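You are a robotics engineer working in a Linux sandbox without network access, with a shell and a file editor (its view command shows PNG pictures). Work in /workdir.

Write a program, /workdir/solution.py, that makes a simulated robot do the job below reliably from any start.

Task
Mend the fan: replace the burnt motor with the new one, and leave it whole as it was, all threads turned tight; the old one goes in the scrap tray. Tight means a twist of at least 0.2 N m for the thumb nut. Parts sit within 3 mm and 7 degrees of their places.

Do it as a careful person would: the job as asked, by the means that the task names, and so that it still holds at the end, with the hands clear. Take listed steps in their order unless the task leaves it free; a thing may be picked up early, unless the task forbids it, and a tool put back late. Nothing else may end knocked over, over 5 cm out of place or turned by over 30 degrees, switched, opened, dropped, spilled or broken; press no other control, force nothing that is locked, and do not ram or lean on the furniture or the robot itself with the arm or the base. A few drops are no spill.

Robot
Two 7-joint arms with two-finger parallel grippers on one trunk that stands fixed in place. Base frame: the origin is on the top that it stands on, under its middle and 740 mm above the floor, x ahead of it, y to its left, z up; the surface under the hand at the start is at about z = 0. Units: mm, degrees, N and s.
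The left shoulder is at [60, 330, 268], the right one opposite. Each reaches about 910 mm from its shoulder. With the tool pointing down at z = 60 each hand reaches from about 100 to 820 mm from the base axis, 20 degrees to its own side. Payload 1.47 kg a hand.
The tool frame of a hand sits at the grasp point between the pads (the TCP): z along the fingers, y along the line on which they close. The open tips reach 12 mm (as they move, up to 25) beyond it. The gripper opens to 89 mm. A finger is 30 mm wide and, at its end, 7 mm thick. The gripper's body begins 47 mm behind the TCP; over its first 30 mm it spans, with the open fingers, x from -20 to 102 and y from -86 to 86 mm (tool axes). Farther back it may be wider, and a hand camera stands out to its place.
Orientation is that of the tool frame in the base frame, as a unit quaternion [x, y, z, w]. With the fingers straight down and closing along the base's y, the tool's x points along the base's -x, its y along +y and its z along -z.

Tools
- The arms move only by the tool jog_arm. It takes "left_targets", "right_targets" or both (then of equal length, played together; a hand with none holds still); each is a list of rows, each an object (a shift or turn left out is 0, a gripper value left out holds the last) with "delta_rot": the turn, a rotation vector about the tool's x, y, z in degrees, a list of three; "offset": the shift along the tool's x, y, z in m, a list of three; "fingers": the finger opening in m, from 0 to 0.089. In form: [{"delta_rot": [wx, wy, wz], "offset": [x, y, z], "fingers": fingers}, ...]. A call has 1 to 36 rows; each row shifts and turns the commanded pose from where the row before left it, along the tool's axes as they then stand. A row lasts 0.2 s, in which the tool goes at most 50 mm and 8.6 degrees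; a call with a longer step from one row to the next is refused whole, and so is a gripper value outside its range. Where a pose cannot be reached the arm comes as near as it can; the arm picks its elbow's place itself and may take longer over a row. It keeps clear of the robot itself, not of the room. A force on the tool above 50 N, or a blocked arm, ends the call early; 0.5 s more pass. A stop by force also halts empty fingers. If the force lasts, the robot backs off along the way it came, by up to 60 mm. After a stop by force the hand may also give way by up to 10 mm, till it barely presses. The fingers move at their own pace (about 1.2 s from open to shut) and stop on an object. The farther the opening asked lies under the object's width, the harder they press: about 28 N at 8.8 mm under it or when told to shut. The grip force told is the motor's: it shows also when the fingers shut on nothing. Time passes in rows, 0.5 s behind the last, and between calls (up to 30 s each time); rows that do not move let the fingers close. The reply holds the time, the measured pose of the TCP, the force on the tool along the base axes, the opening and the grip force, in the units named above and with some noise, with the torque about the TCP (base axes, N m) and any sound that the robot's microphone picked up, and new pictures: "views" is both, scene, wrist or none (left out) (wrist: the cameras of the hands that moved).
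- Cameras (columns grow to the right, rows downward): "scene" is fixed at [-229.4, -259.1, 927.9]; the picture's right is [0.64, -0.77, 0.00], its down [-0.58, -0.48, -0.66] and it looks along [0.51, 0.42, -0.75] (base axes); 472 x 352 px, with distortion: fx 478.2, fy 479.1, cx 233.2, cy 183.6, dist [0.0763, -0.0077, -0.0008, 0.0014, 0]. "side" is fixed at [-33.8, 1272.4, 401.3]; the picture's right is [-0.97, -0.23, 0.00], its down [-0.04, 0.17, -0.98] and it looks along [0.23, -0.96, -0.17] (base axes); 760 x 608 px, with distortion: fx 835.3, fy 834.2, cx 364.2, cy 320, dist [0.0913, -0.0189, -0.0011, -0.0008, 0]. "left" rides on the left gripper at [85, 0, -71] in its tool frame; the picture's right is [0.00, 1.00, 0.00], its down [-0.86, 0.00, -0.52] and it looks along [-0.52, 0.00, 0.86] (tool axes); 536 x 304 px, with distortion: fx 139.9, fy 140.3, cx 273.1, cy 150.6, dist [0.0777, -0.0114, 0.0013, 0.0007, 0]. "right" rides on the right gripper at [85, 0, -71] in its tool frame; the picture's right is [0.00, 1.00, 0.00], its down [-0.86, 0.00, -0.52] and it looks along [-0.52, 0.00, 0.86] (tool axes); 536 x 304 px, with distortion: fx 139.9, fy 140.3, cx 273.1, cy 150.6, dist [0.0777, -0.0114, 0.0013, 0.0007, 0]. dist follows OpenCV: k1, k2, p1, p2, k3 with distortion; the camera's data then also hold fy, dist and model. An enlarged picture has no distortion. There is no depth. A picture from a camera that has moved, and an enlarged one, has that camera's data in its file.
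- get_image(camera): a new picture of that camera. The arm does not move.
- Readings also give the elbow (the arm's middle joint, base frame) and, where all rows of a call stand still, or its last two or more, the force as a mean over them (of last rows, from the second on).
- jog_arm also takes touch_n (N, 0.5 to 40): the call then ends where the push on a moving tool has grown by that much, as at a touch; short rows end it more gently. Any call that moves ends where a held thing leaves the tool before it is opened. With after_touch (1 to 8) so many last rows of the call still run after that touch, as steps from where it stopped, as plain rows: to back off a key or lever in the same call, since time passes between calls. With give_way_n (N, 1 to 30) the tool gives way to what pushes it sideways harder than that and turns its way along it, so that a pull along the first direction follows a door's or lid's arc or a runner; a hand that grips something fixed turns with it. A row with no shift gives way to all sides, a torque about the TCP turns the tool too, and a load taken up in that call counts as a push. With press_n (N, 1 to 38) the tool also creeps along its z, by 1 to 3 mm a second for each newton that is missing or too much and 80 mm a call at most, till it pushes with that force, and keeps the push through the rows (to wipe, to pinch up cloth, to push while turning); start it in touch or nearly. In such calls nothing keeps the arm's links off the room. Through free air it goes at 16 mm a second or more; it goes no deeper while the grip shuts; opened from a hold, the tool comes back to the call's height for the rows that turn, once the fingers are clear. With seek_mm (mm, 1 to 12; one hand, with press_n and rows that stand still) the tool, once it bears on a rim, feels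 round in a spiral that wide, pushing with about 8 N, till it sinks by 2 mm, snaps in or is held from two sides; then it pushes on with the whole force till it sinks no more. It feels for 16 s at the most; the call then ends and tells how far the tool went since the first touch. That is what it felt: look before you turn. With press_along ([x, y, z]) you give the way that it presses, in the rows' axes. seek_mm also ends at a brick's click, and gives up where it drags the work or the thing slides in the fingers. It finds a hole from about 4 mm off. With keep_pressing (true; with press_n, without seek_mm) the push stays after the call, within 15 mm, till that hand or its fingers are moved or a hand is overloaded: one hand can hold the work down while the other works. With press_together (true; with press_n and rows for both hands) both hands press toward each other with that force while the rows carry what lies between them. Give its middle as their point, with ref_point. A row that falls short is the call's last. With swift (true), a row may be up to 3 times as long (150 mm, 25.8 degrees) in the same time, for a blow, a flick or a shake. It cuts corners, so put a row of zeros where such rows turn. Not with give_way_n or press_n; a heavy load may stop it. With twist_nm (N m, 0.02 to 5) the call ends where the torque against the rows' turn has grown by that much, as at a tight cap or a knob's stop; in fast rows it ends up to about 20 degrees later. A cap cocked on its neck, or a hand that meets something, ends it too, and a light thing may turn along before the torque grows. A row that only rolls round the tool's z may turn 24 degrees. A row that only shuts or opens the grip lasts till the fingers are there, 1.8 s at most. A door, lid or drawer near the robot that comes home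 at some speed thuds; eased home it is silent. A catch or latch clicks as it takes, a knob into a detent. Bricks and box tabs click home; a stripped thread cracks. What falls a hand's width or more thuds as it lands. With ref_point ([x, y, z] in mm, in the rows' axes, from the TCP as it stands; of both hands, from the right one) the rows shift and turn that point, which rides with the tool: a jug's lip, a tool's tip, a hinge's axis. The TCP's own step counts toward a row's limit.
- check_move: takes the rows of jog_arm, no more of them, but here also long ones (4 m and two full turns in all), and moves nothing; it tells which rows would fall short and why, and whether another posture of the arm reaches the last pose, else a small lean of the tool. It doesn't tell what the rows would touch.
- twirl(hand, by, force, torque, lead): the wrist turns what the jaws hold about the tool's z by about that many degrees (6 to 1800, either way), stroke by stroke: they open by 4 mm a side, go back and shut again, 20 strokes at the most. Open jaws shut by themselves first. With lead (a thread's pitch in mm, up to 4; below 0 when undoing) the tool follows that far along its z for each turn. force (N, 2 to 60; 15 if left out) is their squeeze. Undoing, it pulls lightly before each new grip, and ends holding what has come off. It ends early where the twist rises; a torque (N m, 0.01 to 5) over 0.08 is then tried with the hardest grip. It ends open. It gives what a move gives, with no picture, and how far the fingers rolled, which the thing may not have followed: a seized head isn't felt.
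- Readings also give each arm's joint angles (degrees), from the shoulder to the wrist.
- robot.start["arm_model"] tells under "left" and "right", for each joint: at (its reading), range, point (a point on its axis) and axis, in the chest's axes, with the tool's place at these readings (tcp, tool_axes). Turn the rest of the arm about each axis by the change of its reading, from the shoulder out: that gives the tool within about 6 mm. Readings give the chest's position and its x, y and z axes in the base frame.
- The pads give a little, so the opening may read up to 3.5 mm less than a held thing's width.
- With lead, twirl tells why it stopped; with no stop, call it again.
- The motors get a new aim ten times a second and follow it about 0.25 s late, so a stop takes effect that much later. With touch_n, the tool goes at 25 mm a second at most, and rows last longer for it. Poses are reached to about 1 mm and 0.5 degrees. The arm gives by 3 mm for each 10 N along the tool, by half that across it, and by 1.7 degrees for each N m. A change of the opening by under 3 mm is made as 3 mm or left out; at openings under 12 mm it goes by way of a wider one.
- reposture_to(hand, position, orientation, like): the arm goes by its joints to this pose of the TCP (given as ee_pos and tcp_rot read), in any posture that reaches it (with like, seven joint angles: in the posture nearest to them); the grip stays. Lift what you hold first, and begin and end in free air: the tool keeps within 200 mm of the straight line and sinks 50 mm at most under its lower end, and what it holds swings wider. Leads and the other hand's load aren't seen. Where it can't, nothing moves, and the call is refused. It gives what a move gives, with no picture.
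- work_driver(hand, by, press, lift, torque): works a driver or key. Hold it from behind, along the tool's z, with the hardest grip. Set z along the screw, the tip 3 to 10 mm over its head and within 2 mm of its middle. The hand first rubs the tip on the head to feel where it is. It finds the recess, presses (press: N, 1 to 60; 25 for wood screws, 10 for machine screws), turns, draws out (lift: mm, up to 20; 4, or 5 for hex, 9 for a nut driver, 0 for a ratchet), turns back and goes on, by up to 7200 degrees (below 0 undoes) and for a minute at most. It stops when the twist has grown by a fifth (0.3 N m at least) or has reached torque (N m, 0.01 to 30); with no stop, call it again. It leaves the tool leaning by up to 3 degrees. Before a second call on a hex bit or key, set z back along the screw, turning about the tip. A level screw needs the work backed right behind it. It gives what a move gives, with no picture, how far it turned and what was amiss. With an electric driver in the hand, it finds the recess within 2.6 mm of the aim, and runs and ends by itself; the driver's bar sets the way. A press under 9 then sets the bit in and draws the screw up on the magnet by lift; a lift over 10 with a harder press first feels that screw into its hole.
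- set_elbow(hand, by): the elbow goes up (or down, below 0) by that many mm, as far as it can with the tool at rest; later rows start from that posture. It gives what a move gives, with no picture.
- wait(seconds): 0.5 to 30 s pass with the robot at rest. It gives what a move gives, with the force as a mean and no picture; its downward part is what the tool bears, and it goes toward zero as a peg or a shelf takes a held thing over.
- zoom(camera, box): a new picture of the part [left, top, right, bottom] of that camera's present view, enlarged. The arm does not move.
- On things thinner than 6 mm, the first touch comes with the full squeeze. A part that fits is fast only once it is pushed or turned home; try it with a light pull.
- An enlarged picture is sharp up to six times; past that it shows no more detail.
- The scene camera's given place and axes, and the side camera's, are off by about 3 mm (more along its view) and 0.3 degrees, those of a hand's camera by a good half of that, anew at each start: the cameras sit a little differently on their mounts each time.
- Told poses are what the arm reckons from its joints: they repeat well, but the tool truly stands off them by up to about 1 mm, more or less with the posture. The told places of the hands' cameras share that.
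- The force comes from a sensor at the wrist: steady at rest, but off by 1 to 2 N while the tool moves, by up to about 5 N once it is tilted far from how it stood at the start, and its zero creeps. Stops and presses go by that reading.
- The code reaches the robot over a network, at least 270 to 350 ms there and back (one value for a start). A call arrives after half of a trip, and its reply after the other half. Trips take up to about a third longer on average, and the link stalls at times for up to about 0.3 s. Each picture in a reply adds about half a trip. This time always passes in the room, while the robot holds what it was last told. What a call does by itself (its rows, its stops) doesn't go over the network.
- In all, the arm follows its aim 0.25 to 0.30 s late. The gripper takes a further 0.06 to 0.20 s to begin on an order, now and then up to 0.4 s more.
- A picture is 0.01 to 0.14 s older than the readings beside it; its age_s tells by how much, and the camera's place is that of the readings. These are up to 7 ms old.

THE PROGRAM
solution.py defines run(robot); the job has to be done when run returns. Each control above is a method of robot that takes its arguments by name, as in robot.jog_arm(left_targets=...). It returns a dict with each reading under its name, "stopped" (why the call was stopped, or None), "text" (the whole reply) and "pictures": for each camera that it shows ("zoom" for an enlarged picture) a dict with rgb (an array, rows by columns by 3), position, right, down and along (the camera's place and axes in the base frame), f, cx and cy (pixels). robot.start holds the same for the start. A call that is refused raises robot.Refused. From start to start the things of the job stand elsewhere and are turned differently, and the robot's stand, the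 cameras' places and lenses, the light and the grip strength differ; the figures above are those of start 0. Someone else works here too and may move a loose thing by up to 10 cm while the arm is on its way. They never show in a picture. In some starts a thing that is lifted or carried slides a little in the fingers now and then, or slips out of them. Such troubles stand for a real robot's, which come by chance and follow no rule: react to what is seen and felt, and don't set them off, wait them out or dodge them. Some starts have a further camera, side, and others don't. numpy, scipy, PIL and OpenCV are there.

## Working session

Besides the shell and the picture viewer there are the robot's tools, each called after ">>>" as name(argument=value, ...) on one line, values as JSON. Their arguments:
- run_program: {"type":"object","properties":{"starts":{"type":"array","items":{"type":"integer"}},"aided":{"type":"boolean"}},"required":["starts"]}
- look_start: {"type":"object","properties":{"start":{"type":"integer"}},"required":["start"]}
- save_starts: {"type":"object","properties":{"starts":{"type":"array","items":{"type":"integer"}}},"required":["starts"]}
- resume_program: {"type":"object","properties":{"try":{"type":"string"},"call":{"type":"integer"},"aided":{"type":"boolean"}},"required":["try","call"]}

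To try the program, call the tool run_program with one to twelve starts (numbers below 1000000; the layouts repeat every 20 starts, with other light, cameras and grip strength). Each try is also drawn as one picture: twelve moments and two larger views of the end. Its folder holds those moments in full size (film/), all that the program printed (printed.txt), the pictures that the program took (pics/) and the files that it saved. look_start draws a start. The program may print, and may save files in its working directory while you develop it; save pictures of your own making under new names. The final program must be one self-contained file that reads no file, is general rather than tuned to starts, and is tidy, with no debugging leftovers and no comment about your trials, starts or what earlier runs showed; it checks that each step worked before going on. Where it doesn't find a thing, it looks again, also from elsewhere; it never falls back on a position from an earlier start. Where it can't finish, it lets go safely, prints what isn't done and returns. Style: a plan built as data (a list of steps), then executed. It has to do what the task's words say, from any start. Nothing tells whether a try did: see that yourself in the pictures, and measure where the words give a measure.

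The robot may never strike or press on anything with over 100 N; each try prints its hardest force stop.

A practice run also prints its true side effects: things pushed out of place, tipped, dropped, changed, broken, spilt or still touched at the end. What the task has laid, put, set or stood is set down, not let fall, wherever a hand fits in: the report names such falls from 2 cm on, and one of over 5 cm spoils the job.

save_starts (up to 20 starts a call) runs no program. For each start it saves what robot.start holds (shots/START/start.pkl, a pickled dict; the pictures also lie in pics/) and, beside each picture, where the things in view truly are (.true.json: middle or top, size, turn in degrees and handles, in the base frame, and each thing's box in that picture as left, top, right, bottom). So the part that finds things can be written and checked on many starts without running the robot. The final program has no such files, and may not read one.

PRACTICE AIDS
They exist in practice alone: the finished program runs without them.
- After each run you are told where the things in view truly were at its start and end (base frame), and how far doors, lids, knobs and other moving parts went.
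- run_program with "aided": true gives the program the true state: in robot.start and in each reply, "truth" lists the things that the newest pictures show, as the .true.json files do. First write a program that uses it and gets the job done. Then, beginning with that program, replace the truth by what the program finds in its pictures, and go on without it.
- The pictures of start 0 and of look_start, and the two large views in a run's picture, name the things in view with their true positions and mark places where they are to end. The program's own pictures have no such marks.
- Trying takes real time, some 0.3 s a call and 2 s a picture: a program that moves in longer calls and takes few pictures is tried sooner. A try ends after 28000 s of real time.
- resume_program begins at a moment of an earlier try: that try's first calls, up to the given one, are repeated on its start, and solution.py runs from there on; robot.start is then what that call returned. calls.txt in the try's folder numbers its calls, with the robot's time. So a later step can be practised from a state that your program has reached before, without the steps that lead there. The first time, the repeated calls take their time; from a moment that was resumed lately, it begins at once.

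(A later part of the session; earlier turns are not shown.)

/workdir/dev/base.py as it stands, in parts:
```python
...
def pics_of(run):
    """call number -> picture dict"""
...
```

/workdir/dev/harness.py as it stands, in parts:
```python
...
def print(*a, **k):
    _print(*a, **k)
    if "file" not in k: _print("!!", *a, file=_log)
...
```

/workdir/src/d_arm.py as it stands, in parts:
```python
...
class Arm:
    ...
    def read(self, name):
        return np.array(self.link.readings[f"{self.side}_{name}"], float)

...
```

```bash
cd /workdir; cat dev/drops2.txt; cat dev/slips.py; for r in 021 029 033 034 036; do python dev/slips.py $r; done 2>&1 | cut -c1-250; for s in 13 1 2; do echo "--- $s"; grep -n "^==\|^!!\|    grip \|hunt \|found \|TEST\|look_round\|search" runs/036_start$s/log.txt | grep -v REFUSED | cut -c1-200 | awk '/slipped/{f=1} f' | head -34; done
```

```text
{1:[('new motor',1,150),(N2,1,60)],
2:[(N1,0,90),('grommet',1,150),('guard',1,120)],
9:[(N2,0,40),('bridge',1,160),('wheel',1,160)],
10:[('burnt motor',0,140),(N1,1,170)],
11:[(N1,0,15),(N2,0,100),('bridge',0,120)],
18:[('guard',0,60),('wheel',0,90)]}
import re,sys,glob
for f in sorted(glob.glob(f'runs/{sys.argv[1]}_start*/log.txt')):
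    step=''; last={}; n=0; held={}
    out=[]
    for l in open(f):
        if l.startswith('=='): step=l[3:].split(' call')[0]
        m=re.match(r'\s+\[(\d+)\] t=(\d+) (\w) (\S+) (.*?)p=\[(.*?)\].* w=([\d.]+) g=([\d.]+)',l)
        if not m: continue
        c,t,s,what,opt,p,w,g=m.groups(); w=float(w); g=float(g)
        if '[0.0]' in opt: held[s]=(w,int(t),p) if w>5 else None; continue
        if re.search(r'\[0\.\d+\]',opt): held[s]=None; continue
        if held.get(s) and (g<22 or abs(w-held[s][0])>1.5 or 'thud' in l):
            out.append(f"   {step} [{c}] {what} dt={int(t)-held[s][1]} p={' '.join(p.split())} from {' '.join(held[s][2].split())} w={held[s][0]}->{w} g={g} {'thud' if 'thud' in l else ''}")
            held[s]=(w,)+held[s][1:] if w>3 else None
    print(f, c); print('\n'.join(out[:14]))
runs/021_start0/log.txt 507

runs/021_start1/log.txt 65

runs/021_start14/log.txt 116

runs/021_start16/log.txt 453

runs/021_start17/log.txt 563

runs/021_start18/log.txt 245

runs/021_start19/log.txt 124

runs/021_start2/log.txt 236

runs/021_start5/log.txt 60

runs/021_start9/log.txt 640

runs/029_start0/log.txt 862
   put_in ['grommet'] [401] jog_34 dt=18 p=182. 112. 65. from 299.7 -114.9 27.2 w=13.5->24.7 g=27.9 
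runs/029_start1/log.txt 381

runs/029_start11/log.txt 516

runs/029_start13/log.txt 428

runs/029_start14/log.txt 910
   take_off ['grommet'] [329] jog_21 dt=5 p=181. -140.5 114.9 from 181. -140.7 64.9 w=24.8->24.8 g=11.2 
   put_in ['grommet'] [423] jog_34 dt=23 p=179.6 -141.2 65.5 from 214.8 -281.4 27.5 w=14.0->24.8 g=27.6 
runs/029_start18/log.txt 572
   scrap ['burnt motor'] [359] jog_5 dt=2 p=203.2 6.5 53.3 from 203.5 6.9 42.6 w=45.9->45.9 g=1.0 
runs/029_start19/log.txt 488
   put_in ['grommet'] [426] jog_34 dt=17 p=178.3 -40.6 71.2 from 236.6 107.5 27.6 w=13.6->24.8 g=27.9 
   screw_on ['first nut'] [480] jog_9 dt=5 p=152.8 -184.1 205.4 from 153.3 -184.4 30.6 w=24.0->0.0 g=14.9 thud
runs/029_start2/log.txt 637
   unscrew ['second nut'] [286] jog_15 dt=3 p=179.6 65.8 100.1 from 179.4 65.2 88.9 w=24.9->0.0 g=17.4 
   put_in ['grommet'] [460] jog_34 dt=17 p=178.7 11.2 70.4 from 257.2 -194.7 27.2 w=13.7->24.9 g=28.0 
runs/029_start3/log.txt 819
   put_in ['grommet'] [423] jog_34 dt=22 p=177.8 -39.1 69.7 from 445.9 280. 27. w=14.4->24.2 g=27.8 
runs/029_start5/log.txt 438

runs/029_start7/log.txt 506
   unscrew ['first nut'] [181] jog_5 dt=7 p=179.7 8.7 205.5 from 179.9 8.7 89.1 w=24.5->23.5 g=0.6 thud
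   unscrew ['first nut'] [189] jog_1 dt=12 p=179.8 8.6 205.2 from 179.9 8.7 89.1 w=23.5->0.0 g=22.5 
   put_in ['grommet'] [472] jog_9 dt=5 p=506.9 319.7 205. from 507.8 320. 27.2 w=13.7->15.1 g=16.7 
   put_in ['grommet'] [478] jog_34 dt=18 p=180.6 63.5 78.4 from 507.8 320. 27.2 w=15.1->18.5 g=27.9 
   put_in ['grommet'] [503] jog_2 dt=84 p=182.5 62.9 77.4 from 507.8 320. 27.2 w=18.5->4.1 g=25.6 
runs/029_start9/log.txt 807
   put_in ['grommet'] [410] jog_34 dt=20 p=179.2 68.8 65.3 from 362.3 -34.3 27.3 w=14.0->24.7 g=27.9 
runs/033_start1/log.txt 76
   take_off ['guard'] [53] jog_2 dt=7 p=179.9 160.1 205.5 from 180.2 160. 136.3 w=32.1->32.1 g=13.0 
runs/033_start14/log.txt 749
   put_in ['grommet'] [391] jog_34 dt=21 p=181.6 -141.9 69.8 from 509.9 180.3 26.9 w=14.0->24.8 g=27.9 
   put_in ['wheel'] [681] jog_6 dt=5 p=403.8 222.8 205. from 404.7 223.3 44.8 w=18.0->18.0 g=18.2 
runs/034_start0/log.txt 524
   put_in ['grommet'] [439] jog_34 dt=21 p=181.3 111.6 65.3 from 366.4 -183.8 27.3 w=13.5->23.9 g=28.0 
   put_in ['bridge'] [462] jog_5 dt=10 p=341.7 -52.6 129.1 from 341.4 -52.6 29.4 w=34.1->0.0 g=22.4 thud
runs/034_start1/log.txt 66

runs/034_start10/log.txt 516
   take_off ['wheel'] [91] jog_5 dt=8 p=180.7 62.3 147.9 from 180.7 62.2 114.2 w=17.8->0.0 g=22.8 
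runs/034_start11/log.txt 1792
   unscrew ['first nut'] [175] jog_5 dt=9 p=179.7 6. 114.5 from 179.9 6.3 86.1 w=24.4->0.0 g=20.0 
   unscrew ['second nut'] [970] jog_5 dt=14 p=170.6 112. 200.1 from 170.3 111.9 86. w=23.9->0.0 g=23.4 thud
runs/034_start13/log.txt 565
   put_in ['new motor'] [375] repo dt=47 p=507.2 -236.1 239.6 from 218.6 353.9 29.5 w=71.2->73.6 g=25.3 
   put_in ['new motor'] [389] repo dt=66 p=531.1 -209.1 242.3 from 218.6 353.9 29.5 w=73.6->66.4 g=23.4 
   put_in ['new motor'] [391] repo dt=70 p=525.4 -210.3 238.7 from 218.6 353.9 29.5 w=66.4->66.8 g=19.8 
   put_in ['new motor'] [392] repo dt=71 p=533.1 -205.6 245.3 from 218.6 353.9 29.5 w=66.8->33.2 g=20.5 
   put_in ['new motor'] [393] repo dt=72 p=527. -207.7 247.7 from 218.6 353.9 29.5 w=33.2->28.0 g=23.8 
   put_in ['new motor'] [394] repo dt=74 p=524.5 -206.2 376.4 from 218.6 353.9 29.5 w=28.0->8.8 g=26.4 thud
   put_in ['new motor'] [396] repo dt=77 p=532.2 -205. 274.1 from 218.6 353.9 29.5 w=8.8->11.6 g=25.8 
   put_in ['new motor'] [397] repo dt=78 p=518.3 -205.7 372.4 from 218.6 353.9 29.5 w=11.6->7.6 g=26.5 
   put_in ['new motor'] [398] repo dt=80 p=516. -204.9 376.6 from 218.6 353.9 29.5 w=7.6->6.0 g=26.5 
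   put_in ['new motor'] [399] repo dt=81 p=436.2 -65.9 384. from 218.6 353.9 29.5 w=6.0->2.8 g=25.7 
runs/034_start17/log.txt 890
   take_off ['grommet'] [316] jog_5 dt=11 p=180. 7.6 124.8 from 180.2 7.9 65.1 w=24.8->0.0 g=22.5 
   scrap ['burnt motor'] [368] jog_5 dt=6 p=202.6 8.1 63.1 from 202.5 8.3 42.5 w=46.1->32.0 g=27.9 
runs/034_start19/log.txt 268
   take_off ['wheel'] [92] jog_5 dt=11 p=181. -43.2 213.1 from 180.8 -43.2 114.2 w=17.9->0.0 g=22.6 thud
   unscrew ['first nut'] [205] jog_5 dt=13 p=180.6 -94.5 159.6 from 180.3 -93.8 85.9 w=24.8->0.0 g=23.3 
runs/034_start2/log.txt 973
   unscrew ['first nut'] [177] jog_5 dt=14 p=179.9 -43.4 189.8 from 180.3 -43.5 86. w=24.9->0.0 g=23.2 thud
runs/034_start3/log.txt 845
   take_off ['bridge'] [283] jog_5 dt=11 p=178.5 -39.2 156.9 from 178.3 -39.3 69.2 w=33.9->0.0 g=22.7 
   put_in ['grommet'] [429] jog_34 dt=22 p=179.7 -39.4 70.8 from 529.9 176. 27.2 w=14.4->25.0 g=27.6 
   screw_on ['first nut'] [490] jog_5 dt=10 p=277.3 -181.1 127.8 from 277.4 -181.2 27.5 w=25.0->0.0 g=23.0 thud
   put_in ['wheel'] [752] jog_5 dt=11 p=172.8 -223.5 174.1 from 172.6 -223.9 44.3 w=17.9->0.0 g=22.3 thud
runs/034_start5/log.txt 810
   take_off ['grommet'] [323] jog_5 dt=12 p=180.5 160.1 175.2 from 180.4 159.5 65. w=24.8->0.0 g=22.9 thud
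runs/034_start7/log.txt 839
   unscrew ['second nut'] [258] repo dt=14 p=296.1 -50.6 205.9 from 180.2 115.6 85.5 w=24.0->0.0 g=22.8 thud
   take_off ['bridge'] [300] repo dt=61 p=478.7 -350.4 360.2 from 180.6 61.6 68.7 w=34.1->0.0 g=17.4 thud
   scrap ['burnt motor'] [349] jog_5 dt=10 p=194.1 61.9 104.4 from 194.6 61.7 44.1 w=46.1->4.1 g=25.6 
   put_in ['grommet'] [451] jog_5 dt=8 p=173.6 192.1 86.6 from 173.6 192.1 27.2 w=13.9->0.0 g=22.0 
   put_in ['grommet'] [486] jog_34 dt=18 p=180.2 62.6 65.3 from 173.7 191.9 27.5 w=13.9->24.7 g=28.3 
   put_in ['wheel'] [753] jog_5 dt=8 p=193.8 -122.5 104.4 from 193.5 -122.3 44.8 w=18.0->0.0 g=22.9 
runs/034_start9/log.txt 1130
   unscrew ['second nut'] [260] jog_5 dt=11 p=180.8 119.7 140.1 from 180.4 118.9 86. w=23.9->0.0 g=22.6 
runs/036_start1/log.txt 1109
   put_in ['new motor'] [355] jog_5 dt=14 p=199.6 307.7 182.8 from 200.6 307.6 33.3 w=71.3->0.0 g=20.6 thud
runs/036_start10/log.txt 1430
   scrap ['burnt motor'] [324] jog_5 dt=14 p=194.5 60.8 194. from 195. 61. 44.3 w=45.8->0.0 g=22.4 thud
   put_in ['grommet'] [441] jog_34 dt=20 p=179.4 61.3 64.6 from 298.4 -145.5 27. w=14.0->24.8 g=28.2 
   screw_on ['first nut'] [493] jog_5 dt=15 p=319.6 -20.6 197.8 from 319.3 -20.7 28. w=24.8->0.0 g=22.6 thud
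runs/036_start11/log.txt 935
   unscrew ['first nut'] [172] jog_5 dt=9 p=179.8 6.6 115.1 from 179.9 6.5 86.2 w=24.8->0.0 g=22.7 
   unscrew ['second nut'] [318] jog_5 dt=14 p=177.6 115.2 199.6 from 177.5 115.1 85.7 w=23.9->0.0 g=23.0 thud
   take_off ['bridge'] [385] jog_5 dt=15 p=175.9 62.3 236.9 from 176. 62.5 69.3 w=34.0->0.0 g=22.8 thud
   put_in ['new motor'] [508] repo dt=10 p=190.9 63.5 206.3 from 479. -298.2 38. w=46.0->13.6 g=1.1 thud
   put_in ['new motor'] [509] jog_4 dt=11 p=191.2 63.2 206.1 from 479. -298.2 38. w=13.6->0.0 g=22.6 
   put_in ['grommet'] [568] jog_34 dt=21 p=175.9 61.3 64.7 from 299.3 -142.6 27.3 w=14.0->24.8 g=28.3 
   screw_on ['first nut'] [622] repo dt=8 p=222.2 -16.3 205.8 from 297.6 -79.6 27.8 w=23.9->0.0 g=20.3 thud
runs/036_start13/log.txt 1051
   put_in ['new motor'] [350] jog_12 dt=2 p=218.4 353.6 71. from 218.5 353.7 32.7 w=71.2->46.4 g=1.8 
   put_in ['new motor'] [351] jog_4 dt=4 p=218.5 353.8 71.3 from 218.5 353.7 32.7 w=46.4->0.0 g=22.3 
runs/036_start18/log.txt 719
   take_off ['wheel'] [89] jog_5 dt=12 p=179.9 8. 222.8 from 179.6 8.1 114. w=18.0->0.0 g=22.7 
   put_in ['grommet'] [412] jog_34 dt=17 p=181.4 6.6 70.5 from 320.4 -50.8 27. w=13.6->23.9 g=27.7 
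runs/036_start2/log.txt 906
   unscrew ['first nut'] [176] jog_5 dt=13 p=179. -43.3 190. from 178.9 -43.2 86.1 w=24.9->0.0 g=22.4 thud
runs/036_start24/log.txt 676
   put_in ['grommet'] [378] jog_34 dt=21 p=181. 112.1 69.9 from 383.8 -179.6 27. w=14.1->24.8 g=27.8 
runs/036_start26/log.txt 709
   put_in ['grommet'] [381] jog_34 dt=16 p=180.9 -41.5 70.9 from 321.3 -95.9 28. w=14.0->24.8 g=28.4 
   put_in ['bridge'] [405] jog_7 dt=5 p=279. -179.4 169.2 from 279.2 -178.7 29.5 w=33.9->0.0 g=7.2 
runs/036_start28/log.txt 72

runs/036_start32/log.txt 698
   put_in ['grommet'] [395] jog_34 dt=18 p=178.3 65.4 65.3 from 320.3 1. 27.5 w=14.1->24.9 g=27.8 
runs/036_start35/log.txt 748
   put_in ['grommet'] [382] jog_34 dt=17 p=180.8 61.1 65.4 from 320.7 1.8 27.8 w=14.0->24.8 g=28.0 
runs/036_start9/log.txt 823
   unscrew ['second nut'] [257] jog_5 dt=11 p=179.8 119.4 140. from 180.6 119.5 86.1 w=23.9->0.0 g=22.2 
   put_in ['grommet'] [411] jog_34 dt=18 p=180.1 66.7 66.6 from 319.8 -140.2 28.6 w=14.0->24.7 g=27.9 
   put_in ['bridge'] [438] jog_5 dt=14 p=173.1 217.6 189.4 from 172.9 217.4 29.7 w=34.1->0.0 g=21.5 thud
--- 13
381:!! Beginning a step again: the new motor slipped out of the fingers
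385:    hunt new motor last [221.5 368.3  38.6] y-125.9
390:    look_round [213.6 357.4   0. ] 170 [358, 360]
391:    search ['NEW_MOTOR'] [(0.52, [258.0, 337.0], -113), (0.22, [268.0, 287.0], 140), (0.1, [218.0, 299.0], 36)]
394:    look_round [252.4 324.9  41.1] 98 [362, 364]
397:    look_round [213.6 357.4  40.1] 98 [366, 368]
402:    search ['NEW_MOTOR'] [(0.75, [263.0, 337.0], -104), (0.56, [-46.0, -257.0], 48), (0.52, [-46.0, -206.0], -43)]
407:    look_round [259.7 323.9  41.1] 98 [378, 380]
409:    search ['NEW_MOTOR'] [(0.73, [263.0, 337.0], -104), (0.56, [-46.0, -257.0], 48), (0.53, [-46.0, -206.0], -43)]
412:    look_round [259.7 323.9  41.1] 98 [384, 386]
417:    search ['NEW_MOTOR'] [(0.72, [263.0, 337.0], -109), (0.57, [-46.0, -257.0], 48), (0.51, [-49.0, -206.0], -38)]
420:    look_round [258.6 324.3  41.1] 98 [393, 395]
425:    search ['NEW_MOTOR'] [(0.64, [254.0, 334.0], -89), (0.57, [-46.0, -257.0], 48), (0.51, [-49.0, -206.0], -38)]
428:    look_round [254.2 320.5  41.1] 98 [402, 404]
435:    search ['NEW_MOTOR'] [(0.62, [254.0, 334.0], -89), (0.56, [-46.0, -257.0], 48), (0.51, [-49.0, -206.0], -38)]
439:    look_round [254.2 320.5  41.1] 98 [414, 416]
444:    search ['NEW_MOTOR'] [(0.62, [254.0, 334.0], -89), (0.55, [-52.0, -224.0], -13), (0.5, [98.0, -341.0], -94)]
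447:    look_round [254.2 320.5  41.1] 98 [423, 425]
452:    search ['NEW_MOTOR'] [(0.61, [254.0, 334.0], -89), (0.56, [-46.0, -257.0], 48), (0.5, [440.0, 283.0], 63)]
455:    look_round [254.2 320.5  41.1] 98 [432, 434]
460:    search ['NEW_MOTOR'] [(0.59, [254.0, 334.0], -89), (0.56, [-46.0, -257.0], 48), (0.52, [-13.0, -29.0], -69)]
463:    look_round [254.2 320.5  41.1] 98 [441, 443]
468:    search ['NEW_MOTOR'] [(0.56, [-46.0, -257.0], 48), (0.54, [254.0, 334.0], -104), (0.52, [-13.0, -29.0], -69)]
475:    look_round [ -36.9 -247.    41.1] 98 [454, 456]
476:!! Beginning a step again: the new motor is not to be found
477:    hunt new motor last [221.5 368.3  38.6] y-125.9
483:    look_round [213.6 357.4   0. ] 170 [461, 463]
484:    search ['NEW_MOTOR'] [(0.53, [256.0, 339.0], -109), (0.23, [268.0, 289.0], 140), (0.09, [218.0, 299.0], 36)]
487:    look_round [251.1 326.6  41.1] 98 [465, 467]
490:    look_round [213.6 357.4  40.1] 98 [469, 471]
495:    search ['NEW_MOTOR'] [(0.77, [260.0, 337.0], -104), (0.5, [-43.0, -260.0], 48), (0.49, [-46.0, -209.0], -48)]
500:    look_round [256.7 323.9  41.1] 98 [481, 483]
502:    search ['NEW_MOTOR'] [(0.75, [260.0, 337.0], -104), (0.5, [-46.0, -257.0], 43), (0.5, [-46.0, -206.0], -48)]
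505:    look_round [256.7 323.9  41.1] 98 [487, 489]
--- 1
387:!! Beginning a step again: the new motor slipped out of the fingers
391:    hunt new motor last [191.4 294.8 149.6] y84.4
394:    look_round [192.8 308.4   0. ] 170 [361, 363]
395:    search ['NEW_MOTOR'] [(0.76, [307.0, 374.0], -163), (0.24, [261.0, 396.0], -65), (0.14, [265.0, 344.0], 76)]
398:    look_round [293.9 370.5  41.1] 98 [365, 367]
401:    look_round [192.8 308.4  40.2] 98 [369, 371]
406:    search ['NEW_MOTOR'] [(0.72, [284.0, 376.0], -89), (0.7, [-52.0, -95.0], 37), (0.51, [-7.0, -26.0], -104)]
413:    look_round [284.2 362.5  41.1] 98 [383, 385]
415:    search ['NEW_MOTOR'] [(0.71, [284.0, 373.0], -84), (0.7, [-52.0, -95.0], 37), (0.54, [-4.0, -23.0], -114)]
418:    look_round [285.4 359.6  41.1] 98 [389, 391]
423:    search ['NEW_MOTOR'] [(0.71, [284.0, 373.0], -84), (0.7, [-52.0, -95.0], 37), (0.57, [-4.0, -20.0], -114)]
426:    look_round [285.4 359.6  41.1] 98 [398, 400]
431:    search ['NEW_MOTOR'] [(0.71, [-52.0, -95.0], 37), (0.66, [290.0, 373.0], -99), (0.55, [2.0, -23.0], -124)]
435:    look_round [-41.3 -86.8  41.1] 98 [408, 410]
445:    search ['NEW_MOTOR'] [(0.74, [290.0, 373.0], -99), (0.7, [-52.0, -95.0], 37), (0.53, [-7.0, -20.0], -109)]
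449:    look_round [287.9 359.7  41.1] 98 [423, 425]
454:    search ['NEW_MOTOR'] [(0.74, [290.0, 373.0], -99), (0.69, [-52.0, -95.0], 37), (0.56, [5.0, -20.0], -124)]
457:    look_round [287.9 359.7  41.1] 98 [432, 434]
462:    search ['NEW_MOTOR'] [(0.7, [287.0, 373.0], -94), (0.7, [-55.0, -92.0], 32), (0.57, [5.0, -20.0], -124)]
465:    look_round [286.1 359.5  41.1] 98 [441, 443]
471:    search ['NEW_MOTOR'] [(0.7, [-55.0, -92.0], 32), (0.69, [290.0, 373.0], -99), (0.58, [5.0, -20.0], -124)]
475:    look_round [-43.6 -84.8  41.1] 98 [452, 454]
483:    search ['NEW_MOTOR'] [(0.7, [290.0, 370.0], -114), (0.7, [-55.0, -92.0], 32), (0.58, [5.0, -20.0], -124)]
487:    look_round [284.5 357.7  41.1] 98 [465, 467]
488:!! Beginning a step again: the new motor is not to be found
489:    hunt new motor last [191.4 294.8 149.6] y84.4
492:    look_round [192.8 308.4   0. ] 170 [469, 471]
493:    search ['NEW_MOTOR'] [(0.77, [307.0, 374.0], -163), (0.25, [261.0, 396.0], -72), (0.15, [265.0, 344.0], 76)]
496:    look_round [293.9 370.5  41.1] 98 [473, 475]
499:    look_round [192.8 308.4  40.2] 98 [477, 479]
504:    search ['NEW_MOTOR'] [(0.71, [287.0, 376.0], -94), (0.69, [-49.0, -98.0], 43), (0.52, [-7.0, -26.0], -114)]
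511:    look_round [286.1 362.5  41.1] 98 [491, 493]
513:    search ['NEW_MOTOR'] [(0.7, [290.0, 373.0], -99), (0.69, [-49.0, -98.0], 43), (0.53, [-4.0, -23.0], -114)]
516:    look_round [287.9 359.7  41.1] 98 [497, 499]
--- 2
208:!! Beginning a step again: the first nut slipped out of the fingers
212:    hunt first nut last [179.  -43.3 161.8] y0.3
215:    look_round [179.  -43.2   0. ] 170 [182, 184]
218:    look_round [185.  -89.2  66. ] 37 [186, 188]
221:    look_round [205.  -21.2  48. ] 37 [190, 192]
230:    look_round [209. -65.  12.] 37 [202, 204]
231:    found first nut astray [206.9 -66.2  23.2] y-22.3 l175.6 mid [207.5 -66.4  15. ] cpu 30 TRUE [([180.0, 65.0, 60.0], 0), ([208.0, -66.0, 15.0], 180)]
232:    grip first nut cost inf None
233:!! Beginning a step again: no hand can get at the first nut
234:    hunt first nut last [206.9 -66.2  23.2] y-22.3 l175.6
237:    look_round [207.5 -66.4   0. ] 170 [206, 208]
240:    look_round [209.5 -66.4  12. ] 37 [210, 212]
241:    found first nut astray [207.9 -66.1  22.8] y36.1 l178.1 mid [208.2 -66.   14.5] cpu 11 TRUE [([180.0, 65.0, 60.0], 0), ([208.0, -66.0, 15.0], 180)]
242:    grip first nut cost inf None
243:!! Beginning a step again: no hand can get at the first nut
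244:    hunt first nut last [207.9 -66.1  22.8] y36.1 l178.1
247:    look_round [208.2 -66.    0. ] 170 [214, 216]
250:    look_round [206.2 -68.   12. ] 37 [218, 220]
251:    found first nut astray [208.  -66.6  22.7] y96.5 l179.6 mid [208.  -66.6  14.4] cpu 11 TRUE [([180.0, 65.0, 60.0], 0), ([208.0, -66.0, 15.0], 180)]
252:    grip first nut cost inf None
253:!! Beginning a step again: no hand can get at the first nut
254:    hunt first nut last [208.  -66.6  22.7] y96.5 l179.6
257:    look_round [208.  -66.6   0. ] 170 [222, 224]
260:    look_round [208.  -66.6  12. ] 37 [226, 228]
261:    found first nut astray [207.9 -66.3  22.6] y82.6 l178.2 mid [207.9 -66.   14.3] cpu 10 TRUE [([180.0, 65.0, 60.0], 0), ([208.0, -66.0, 15.0], 180)]
262:    grip first nut cost 93.9 right makeshift True short 7.2 tool [205.5 -64.7  35. ] y-17.5 l170.8
283:    hunt first nut last [ 320. -509.   18.] y-90.0 l100.0
290:    look_round [ 313.  -513.1    0. ] 170 [254, 259]
293:    look_round [ 311.  -507.1   12. ] 37 [261, 263]
296:    look_round [ 329.  -507.1   66. ] 37 [265, 267]
304:    look_round [ 314. -506.   18.] 37 [276, 278]
308:    look_round [152.  40.  24.] 37 [281, 283]
321:    look_round [ 311. -509.    6.] 37 [296, 298]
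327:    look_round [ 308. -527.    6.] 37 [300, 305]
```

```bash
cd /workdir; sed -n 262,312p runs/036_start2/log.txt | cut -c1-220; grep -n "^!!\|found" runs/036_start2/log.txt | cut -c1-200 | tail -14; cat > /tmp/a.py <<'E'
exec(open('/workdir/dev/base.py').read())
ims=[]
for run,ks in (('036_start2',[261,263,276,278]),('036_start13',[362,364]),('036_start1',[383,385])):
    P=pics_of(run)
    for k in ks: ims.append(cv2.resize(cv2.imread(P[k]),(536,304)))
cv2.imwrite('/workdir/pics/m.png',np.vstack([np.hstack(ims[i:i+2]) for i in range(0,8,2)]))
for run in ('036_start13','036_start1','036_start2'):
    R=pickle.load(open(f'/workdir/runs/{run}/rounds.pkl','rb'))
    print([t for r in R[-3:] for T in r['truth'] for t in T.get('new motor' if run!='036_start2' else 'thumb nut',[])][:3])
E
python /tmp/a.py
```

```text
    grip first nut cost 93.9 right makeshift True short 7.2 tool [205.5 -64.7  35. ] y-17.5 l170.8
  [229] t=570 l repo  p=[208.4 -67.  380.3] y150 l0.3 F=[-0.3  0.3  0.3] T=0.00 w=0.0 g=20.3 j=[  70  -10   -1  103    0   87 -140]  
  [230] t=573 l repo  p=[473.8 331.5 329.6] y-48 l26.1 F=[0.  0.1 0.3] T=0.01 w=0.0 g=20.3 j=[ 76 -26 -74 106   0  87 -46]  
  [231] t=576 l repo {'LIKE': [100, 0, -123, 90, 0, 90, 50]} p=[494.8 511.1 391.9] y73 l0.1 F=[-0.3  0.2  0.2] T=0.00 w=0.0 g=20.1 j=[  91    0 -113   90    0   90   50]  
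  [232] t=579 r repo {'LIKE': [71, -43, -45, 128, -22, 93, 0]} p=[ 354.6 -275.7  298. ] y37 l10.7 F=[0.8 0.2 0.1] T=0.02 w=14.1 g=0.1 j=[ 68 -40 -43 128 -20  92  -2]  
  [233] t=581 r repo  p=[204.5 -65.4 204.8] y142 l9.5 F=[0.8 0.1 0.2] T=-0.01 w=14.1 g=0.1 j=[ 79 -32 -10 150 -16  65 -64]  
  [234] t=583 r jog_2 [0.0368] p=[204.6 -65.4 204.4] y142 l9.4 F=[0.9 0.  0.1] T=-0.01 w=36.9 g=0.0 j=[ 79 -32 -10 150 -16  64 -64]  
  [236] t=585 r jog_4  p=[204.2 -65.6  79.6] y142 l9.5 F=[ 0.4  0.6 -0.1] T=-0.01 w=36.9 g=0.1 j=[ 76 -16 -11 161 -21  38 -60]  
  [237] t=588 r jog_12 {'touch_n': 6} p=[205.6 -64.6  34.7] y142 l9.4 F=[0.9 0.1 0.3] T=-0.01 w=36.9 g=0.0 j=[ 75  -6 -11 162 -24  26 -57]  
  [238] t=590 r jog_1  p=[205.6 -64.5  34.9] y142 l9.4 F=[0.9 0.1 0.2] T=-0.01 w=36.9 g=0.1 j=[ 75  -6 -11 162 -24  26 -57]  
  [239] t=592 r jog_2 [0.0] p=[205.6 -64.6  34.9] y142 l9.4 F=[0.8 0.  0.2] T=-0.01 w=24.9 g=28.0 j=[ 75  -6 -11 162 -24  26 -57]  
  [240] t=595 r jog_12 {'touch_n': 12} p=[204.7 -65.3  79.5] y142 l9.3 F=[ 0.9  0.2 -0.4] T=-0.02 w=24.9 g=28.3 j=[ 76 -16 -10 161 -20  37 -60]  
  [241] t=597 r jog_7  p=[204.1 -65.6 205.1] y142 l9.3 F=[ 0.8  0.1 -0.4] T=-0.01 w=24.9 g=27.6 j=[ 78 -32 -10 150 -16  64 -65]  
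  [242] t=602 r repo {'LIKE': [56, -26, -20, 146, -23, 94, 47]} p=[ 267.  -284.7  205.3] y-5 l36.3 F=[ 0.7  0.5 -0.5] T=-0.03 w=24.9 g=28.3 j=[ 53 -26 -17 146 -23  93  46]  
  [243] t=606 r repo  p=[ 329.7 -503.   205.1] y-150 l69.8 F=[ 0.8  1.2 -0.7] T=0.15 w=24.9 g=28.1 j=[ 30  20 -38 118 -29 103 146]  
  [246] t=609 r jog_6  p=[ 330.1 -503.1   67.7] y-150 l69.9 F=[ 0.7  0.7 -0.5] T=0.12 w=24.9 g=28.1 j=[ 25  39 -33 119 -21  85 150]  
  [247] t=611 r jog_7 {'touch_n': 4} p=[ 329.8 -502.8   34.9] y-150 l69.8 F=[ 0.6  1.  -0.7] T=0.15 w=24.9 g=28.1 j=[ 23  44 -31 118 -19  82 151]  
  [248] t=614 r jog_14 {'touch_n': 2.5} p=[ 329.9 -502.8   23.6] y-150 l69.9 F=[ 0.9  1.  -0.6] T=0.14 w=24.9 g=28.0 j=[ 23  46 -31 117 -18  81 151] stopped in row 10 (right hand): TOUCH 
  [249] t=616 r jog_2 [0.0368] p=[ 329.9 -502.8   23.4] y-150 l69.9 F=[ 0.8  1.  -0.3] T=0.13 w=36.9 g=0.1 j=[ 23  46 -31 117 -18  81 151]  
  [250] t=619 r jog_12 {'touch_n': 12} p=[ 329.8 -503.    68.3] y-150 l69.8 F=[ 0.8  0.9 -0.3] T=0.11 w=36.9 g=0.2 j=[ 25  39 -34 119 -20  85 150]  
  [251] t=622 r jog_7  p=[ 329.3 -502.8  204.9] y-150 l69.7 F=[ 0.6  1.  -0.2] T=0.14 w=36.9 g=0.1 j=[ 31  20 -40 118 -29 102 146]  
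    hunt first nut last [ 320. -509.   18.] y-90.0 l100.0
  [252] t=624 r repo {'LIKE': [-3, -4, -20, 125, -15, 89, 142]} p=[ 320.6 -508.2  205.6] y-157 l32.7 F=[ 0.7  0.7 -0.1] T=0.07 w=36.9 g=0.1 j=[  3  -4 -26 125 -15  89 142]  
  [253] t=626 r repo  p=[ 312.6 -512.7  204.7] y180 l0.2 F=[0.7 0.2 0. ] T=-0.01 w=36.9 g=0.0 j=[-37 -30   1 149   0  61 144]  
  [255] t=629 r repo  p=[ 312.6 -511.8  380.3] y-180 l0.2 F=[0.7 0.3 0.2] T=0.00 w=36.9 g=0.2 j=[-37 -31   1 120   0  91 144]  
  [256] t=632 r repo  p=[ 313.3 -498.1  379.7] y-85 l6.0 F=[0.8 0.3 0.1] T=-0.01 w=36.9 g=0.1 j=[-33 -32   3 121  -4  92  55]  
  [257] t=634 r repo  p=[ 312.5 -513.1  379.8] y0 l0.2 F=[0.7 0.2 0.1] T=0.00 w=36.9 g=0.0 j=[-34 -31  -1 121  -1  90 -35]  
  [258] t=636 r repo  p=[ 312.6 -512.6  204.8] y0 l0.0 F=[0.9 0.6 0.2] T=0.00 w=36.9 g=0.0 j=[-35 -30  -1 149   0  61 -36]  
    look_round [ 313.  -513.1    0. ] 170 [254, 259]
  [260] t=639 r repo  p=[ 310.4 -507.4  205.1] y0 l0.2 F=[0.7 0.2 0.1] T=0.00 w=36.9 g=0.1 j=[-35 -32   0 150   0  62 -35]  
  [262] t=644 r repo  p=[ 310.7 -506.8  204.4] y-180 l0.2 F=[0.7 0.1 0.1] T=0.00 w=36.9 g=0.2 j=[-36 -31   1 150   0  62 145]  
    look_round [ 311.  -507.1   12. ] 37 [261, 263]
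  [264] t=656 r repo  p=[ 329.3 -506.7  204.5] y-180 l0.3 F=[ 0.8  0.2 -0.1] T=0.00 w=36.9 g=0.1 j=[-35 -28   2 147   1  61 146]  
  [266] t=662 r repo  p=[ 329.2 -506.7  204.5] y-0 l0.2 F=[1.1 0.1 0.1] T=0.00 w=36.9 g=0.0 j=[-32 -28  -2 147  -1  61 -33]  
    look_round [ 329.  -507.1   66. ] 37 [265, 267]
  [268] t=673 l repo  p=[471.6 446.7 356.9] y40 l9.7 F=[-0.3  0.   0.9] T=0.01 w=0.0 g=20.3 j=[ 39 -10 -54 101   1  89  26]  
  [269] t=676 l repo  p=[424.6 369.3 379.4] y10 l0.3 F=[-0.3  0.2  0.8] T=0.01 w=0.0 g=20.0 j=[ -6 -21   0 113   0  88   4]  
  [270] t=678 r repo  p=[ 425.1 -370.   379.8] y-10 l0.2 F=[ 0.8  0.  -0.1] T=0.00 w=36.9 g=0.0 j=[ -6 -20   0 112   0  88   4]  
  [273] t=683 l repo  p=[473.1 446.3 349.2] y40 l10.6 F=[-0.3 -0.3  0.4] T=0.01 w=0.0 g=20.8 j=[ 48 -11 -63 102   0  89  27]  
  [274] t=685 l repo {'LIKE': [100, 0, -123, 90, 0, 90, 50]} p=[494.7 511.5 392.3] y73 l0.2 F=[ 0.3 -0.5  0.1] T=0.01 w=0.0 g=20.3 j=[  88    0 -110   90    0   90   50]  
  [275] t=688 r repo  p=[ 314.3 -505.8  204.5] y-30 l0.0 F=[0.9 0.  0. ] T=0.00 w=36.9 g=0.0 j=[-33 -31  -1 149  -1  62  -4]  
  [277] t=693 r repo  p=[ 314.1 -505.6  204.8] y180 l0.2 F=[1.2 0.1 0. ] T=0.00 w=36.9 g=0.1 j=[-36 -31   1 149   1  62 145]  
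    look_round [ 314. -506.   18.] 37 [276, 278]
  [279] t=706 r repo  p=[ 232.6 -233.2  204.9] y0 l0.1 F=[ 0.9 -0.1 -0.1] T=0.00 w=36.9 g=0.0 j=[ 24 -61   4 164   4  76  26]  
  [280] t=710 r repo  p=[151.9  40.5 205.4] y-180 l0.3 F=[ 0.9 -0.2  0.2] T=0.00 w=36.9 g=0.1 j=[  73  -15    3  137    1   59 -105]  
  [282] t=715 r repo {'LIKE': [84, 3, 0, 117, 0, 60, 53]} p=[114.1 145.3 204.9] y30 l0.2 F=[ 0.9  0.1 -0.1] T=0.00 w=36.9 g=0.0 j=[ 71   3  13 117  -1  60  54]  
    look_round [152.  40.  24.] 37 [281, 283]
  [284] t=729 r repo {'LIKE': [82, -46, -33, 136, -25, 86, 79]} p=[ 310.2 -170.4  298.6] y-20 l1.6 F=[ 1.   0.2 -0.2] T=0.00 w=36.9 g=0.1 j=[ 76 -44 -30 136 -22  84  76]  
  [285] t=731 r repo {'LIKE': [91, -23, -76, 113, -13, 88, 65]} p=[ 444.2 -279.3  263.5] y-45 l17.4 F=[0.9 0.2 0.2] T=0.03 w=36.9 g=0.1 j=[ 88 -19 -75 113  -9  87  62]  
  [286] t=733 r repo {'LIKE': [100, 0, -119, 90, 0, 90, 50]} p=[ 504.8 -485.8  392.5] y-69 l0.2 F=[ 1.3  0.  -0.1] T=-0.01 w=36.9 g=0.1 j=[  94    0 -113   90    0   90   50]  
  [287] t=735 l repo {'LIKE': [54, -9, -55, 100, 0, 89, 35]} p=[493.9 348.7 359.7] y36 l8.1 F=[-0.1 -0.4  0.6] T=0.00 w=0.0 g=20.4 j=[ 49  -8 -51 100   1  89  34]  
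208:!! Beginning a step again: the first nut slipped out of the fingers
231:    found first nut astray [206.9 -66.2  23.2] y-22.3 l175.6 mid [207.5 -66.4  15. ] cpu 30 TRUE [([180.0, 65.0, 60.0], 0), ([208.0, -66.0, 15.0], 180)]
233:!! Beginning a step again: no hand can get at the first nut
241:    found first nut astray [207.9 -66.1  22.8] y36.1 l178.1 mid [208.2 -66.   14.5] cpu 11 TRUE [([180.0, 65.0, 60.0], 0), ([208.0, -66.0, 15.0], 180)]
243:!! Beginning a step again: no hand can get at the first nut
251:    found first nut astray [208.  -66.6  22.7] y96.5 l179.6 mid [208.  -66.6  14.4] cpu 11 TRUE [([180.0, 65.0, 60.0], 0), ([208.0, -66.0, 15.0], 180)]
253:!! Beginning a step again: no hand can get at the first nut
261:    found first nut astray [207.9 -66.3  22.6] y82.6 l178.2 mid [207.9 -66.   14.3] cpu 10 TRUE [([180.0, 65.0, 60.0], 0), ([208.0, -66.0, 15.0], 180)]
421:!! Beginning a step again: the first nut is not to be found
552:!! Beginning a step again: the first nut is not to be found
683:!! Beginning a step again: the first nut is not to be found
818:!! Giving up: the first nut is not to be found
822:!! Not done: unscrew first nut; unscrew second nut; take off bridge; take off grommet; scrap burnt motor; put in new motor; put in grommet; put in bridge; screw on first nut; screw on second nut; 
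[{'name': 'new motor', 'centre': [279.0, 327.0, 16.0], 'size': [46.0, 71.0, 82.0], 'yaw': -24.0, 'tilt': 111, 'foot_top_z': [-20.0, 52.0]}, {'name': 'new motor', 'centre': [279.0, 327.0, 16.0], 'size': [46.0, 71.0, 82.0], 'yaw': -24.0, 'tilt': 111, 'foot_top_z': [-20.0, 52.0]}, {'name': 'new motor', 'centre': [279.0, 327.0, 16.0], 'size': [46.0, 71.0, 82.0], 'yaw': -24.0, 'tilt': 111, 'foot_top_z': [-20.0, 52.0]}]
[{'name': 'new motor', 'centre': [296.0, 353.0, 37.0], 'size': [46.0, 71.0, 82.0], 'yaw': 90.0, 'tilt': 55, 'foot_top_z': [-6.0, 79.0]}, {'name': 'new motor', 'centre': [296.0, 353.0, 37.0], 'size': [46.0, 71.0, 82.0], 'yaw': 90.0, 'tilt': 55, 'foot_top_z': [-6.0, 79.0]}, {'name': 'new motor', 'centre': [296.0, 353.0, 37.0], 'size': [46.0, 71.0, 82.0], 'yaw': 90.0, 'tilt': 55, 'foot_top_z': [-6.0, 79.0]}]
[{'name': 'thumb nut', 'centre': [180.0, 65.0, 60.0], 'size': [25.0, 24.0, 17.0], 'yaw': -90.0, 'tilt': 0, 'foot_top_z': [52.0, 69.0]}, {'name': 'thumb nut', 'centre': [313.0, -507.0, 12.0], 'size': [25.0, 24.0, 17.0], 'yaw': 121.0, 'tilt': 90, 'foot_top_z': [-4.0, 27.0]}, {'name': 'thumb nut', 'centre': [180.0, 65.0, 60.0], 'size': [25.0, 24.0, 17.0], 'yaw': -90.0, 'tilt': 0, 'foot_top_z': [52.0, 69.0]}]
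```

View /workdir/pics/m.png

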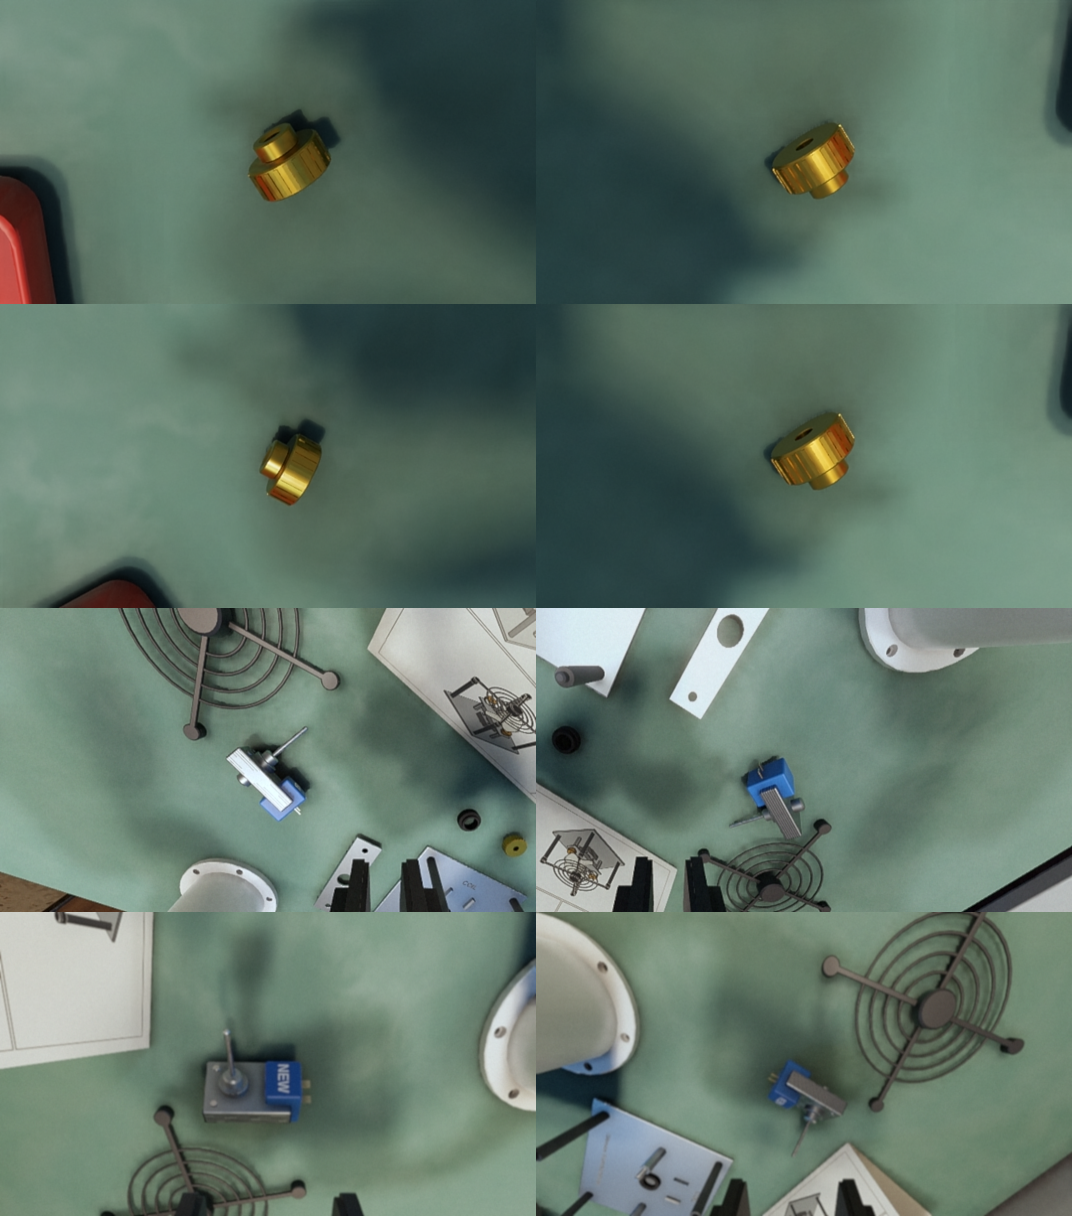

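```bash
cd /workdir; ls dev; grep -n "def overlay" -A22 dev/dims.py; grep -n "def tile" -A10 dev/dims.py; grep -n "def truth_pose" -A10 dev/dims.py; grep -l rounds dev/*.py
```

```text
at.py
base.py
d1.py
d2.py
d3.py
dims.py
drops1.txt
drops2.txt
dry.py
dryall.sh
e1.py
e10.py
e11.py
e12.py
e13.py
e2.py
e3.py
e4.py
e5.py
e6.py
e7.py
e8.py
e9.py
exp.sh
harness.py
hold0.py
kin0.py
lib0.py
lint.py
mkdrops.py
model16.py
ortho.py
p1.py
pm.py
refit.py
sk.py
sk2.py
slips.py
src_021
src_029
src_034
src_036
sub.py
t1.py
t10.py
t11.py
t2.py
t20.py
t3.py
t4.py
t5.py
t6.py
t7.py
t8.py
t9.py
x1.py
x2.py
x3.py
x4.py
x5.py
x6.py
x7.py
xlib.py
5:def overlay(view, bodies, k=2, crop=True):
6-    im = cv2.resize((255*(view.rgb/255)**.7).astype(np.uint8), None, fx=k, fy=k, interpolation=cv2.INTER_CUBIC)
7-    allp=[]
8-    for i,(sh,po) in enumerate(bodies):
9-        _,px,n,_ = view.edges(sh,po,[b for j,b in enumerate(bodies) if j!=i])
10-        o,w = view.nearest_edges(px,n)
11-        for p,ww in zip(px,w):
12-            cv2.circle(im,tuple(np.rint(((p+.5)*k-.5)*8).astype(int).tolist()),8,(0,255,0) if ww>.06 else (255,0,0),-1,cv2.LINE_AA,3)
13-        allp.append(px)
14-    if crop and len(np.vstack(allp)):
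15-        a=np.vstack(allp); lo=np.maximum(0,(a.min(0)-12)*k).astype(int); hi=((a.max(0)+12)*k).astype(int)
16-        im=im[lo[1]:hi[1],lo[0]:hi[0]]
17-    return im
18-def tile(ims,cols=3,size=(520,420),name='/workdir/pics/m.png',labels=None):
19-    W,H=size; rows=(len(ims)+cols-1)//cols
20-    M=np.zeros((H*rows,W*min(cols,len(ims)),3),np.uint8)
21-    for k,i in enumerate(ims):
22-        s=min(W/i.shape[1],H/i.shape[0]); i=cv2.resize(i,(int(i.shape[1]*s),int(i.shape[0]*s)),interpolation=cv2.INTER_AREA if s<1 else cv2.INTER_CUBIC)
23-        M[(k//cols)*H:(k//cols)*H+i.shape[0],(k%cols)*W:(k%cols)*W+i.shape[1]]=i
24-        if labels: cv2.putText(M,labels[k],((k%cols)*W+3,(k//cols)*H+14),0,.45,(255,255,0),1,cv2.LINE_AA)
25-    cv2.imwrite(name,M[:,:,::-1])
26-def fitdims(make, dims, items, doubt=1.0, rounds=8, free=(3,3,.3,.1,.1,3)):
27-    """items: [(view, pose, others)]"""
18:def tile(ims,cols=3,size=(520,420),name='/workdir/pics/m.png',labels=None):
19-    W,H=size; rows=(len(ims)+cols-1)//cols
20-    M=np.zeros((H*rows,W*min(cols,len(ims)),3),np.uint8)
21-    for k,i in enumerate(ims):
22-        s=min(W/i.shape[1],H/i.shape[0]); i=cv2.resize(i,(int(i.shape[1]*s),int(i.shape[0]*s)),interpolation=cv2.INTER_AREA if s<1 else cv2.INTER_CUBIC)
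23-        M[(k//cols)*H:(k//cols)*H+i.shape[0],(k%cols)*W:(k%cols)*W+i.shape[1]]=i
24-        if labels: cv2.putText(M,labels[k],((k%cols)*W+3,(k//cols)*H+14),0,.45,(255,255,0),1,cv2.LINE_AA)
25-    cv2.imwrite(name,M[:,:,::-1])
26-def fitdims(make, dims, items, doubt=1.0, rounds=8, free=(3,3,.3,.1,.1,3)):
27-    """items: [(view, pose, others)]"""
28-    names=list(dims); d=np.array([dims[n] for n in names],float); d0=d.copy()
52:def truth_pose(p,name,k=0):
53-    t=[t for t in p['truth'] if t['name']==name][k]
54-    po=upright(*t['centre'][:2],t['foot_top_z'][0],t['yaw']+90)
55-    off={'new motor':(-14,0,0),'burnt motor':(-14,0,0),'fan wheel':(-0.6,1.2,0)}.get(name,(0,0,0))
56-    return po*Pose(off)
57-
58-def joint(models, items, rounds=10, verbose=True, mounts=None):
59-    """models: {name:(make,dims,doubt)}; items: [(view, camkey, model, pose, sigma6, others_fn)]"""
60-    off={}; x0=[]; sg=[]
61-    for m,(mk,d,db) in models.items(): off[m]=slice(len(x0),len(x0)+len(d)); x0+=list(d.values()); sg+=[db]*len(d)
62-    for c in sorted({i[1] for i in items},key=str): off[c]=slice(len(x0),len(x0)+6); x0+=list((mounts or {}).get(c,[0]*6)); sg+=[4,4,4,.4,.4,.4] if 'side' in str(c) else [2,2,2,.2,.2,.2]
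dev/dims.py
dev/harness.py
```

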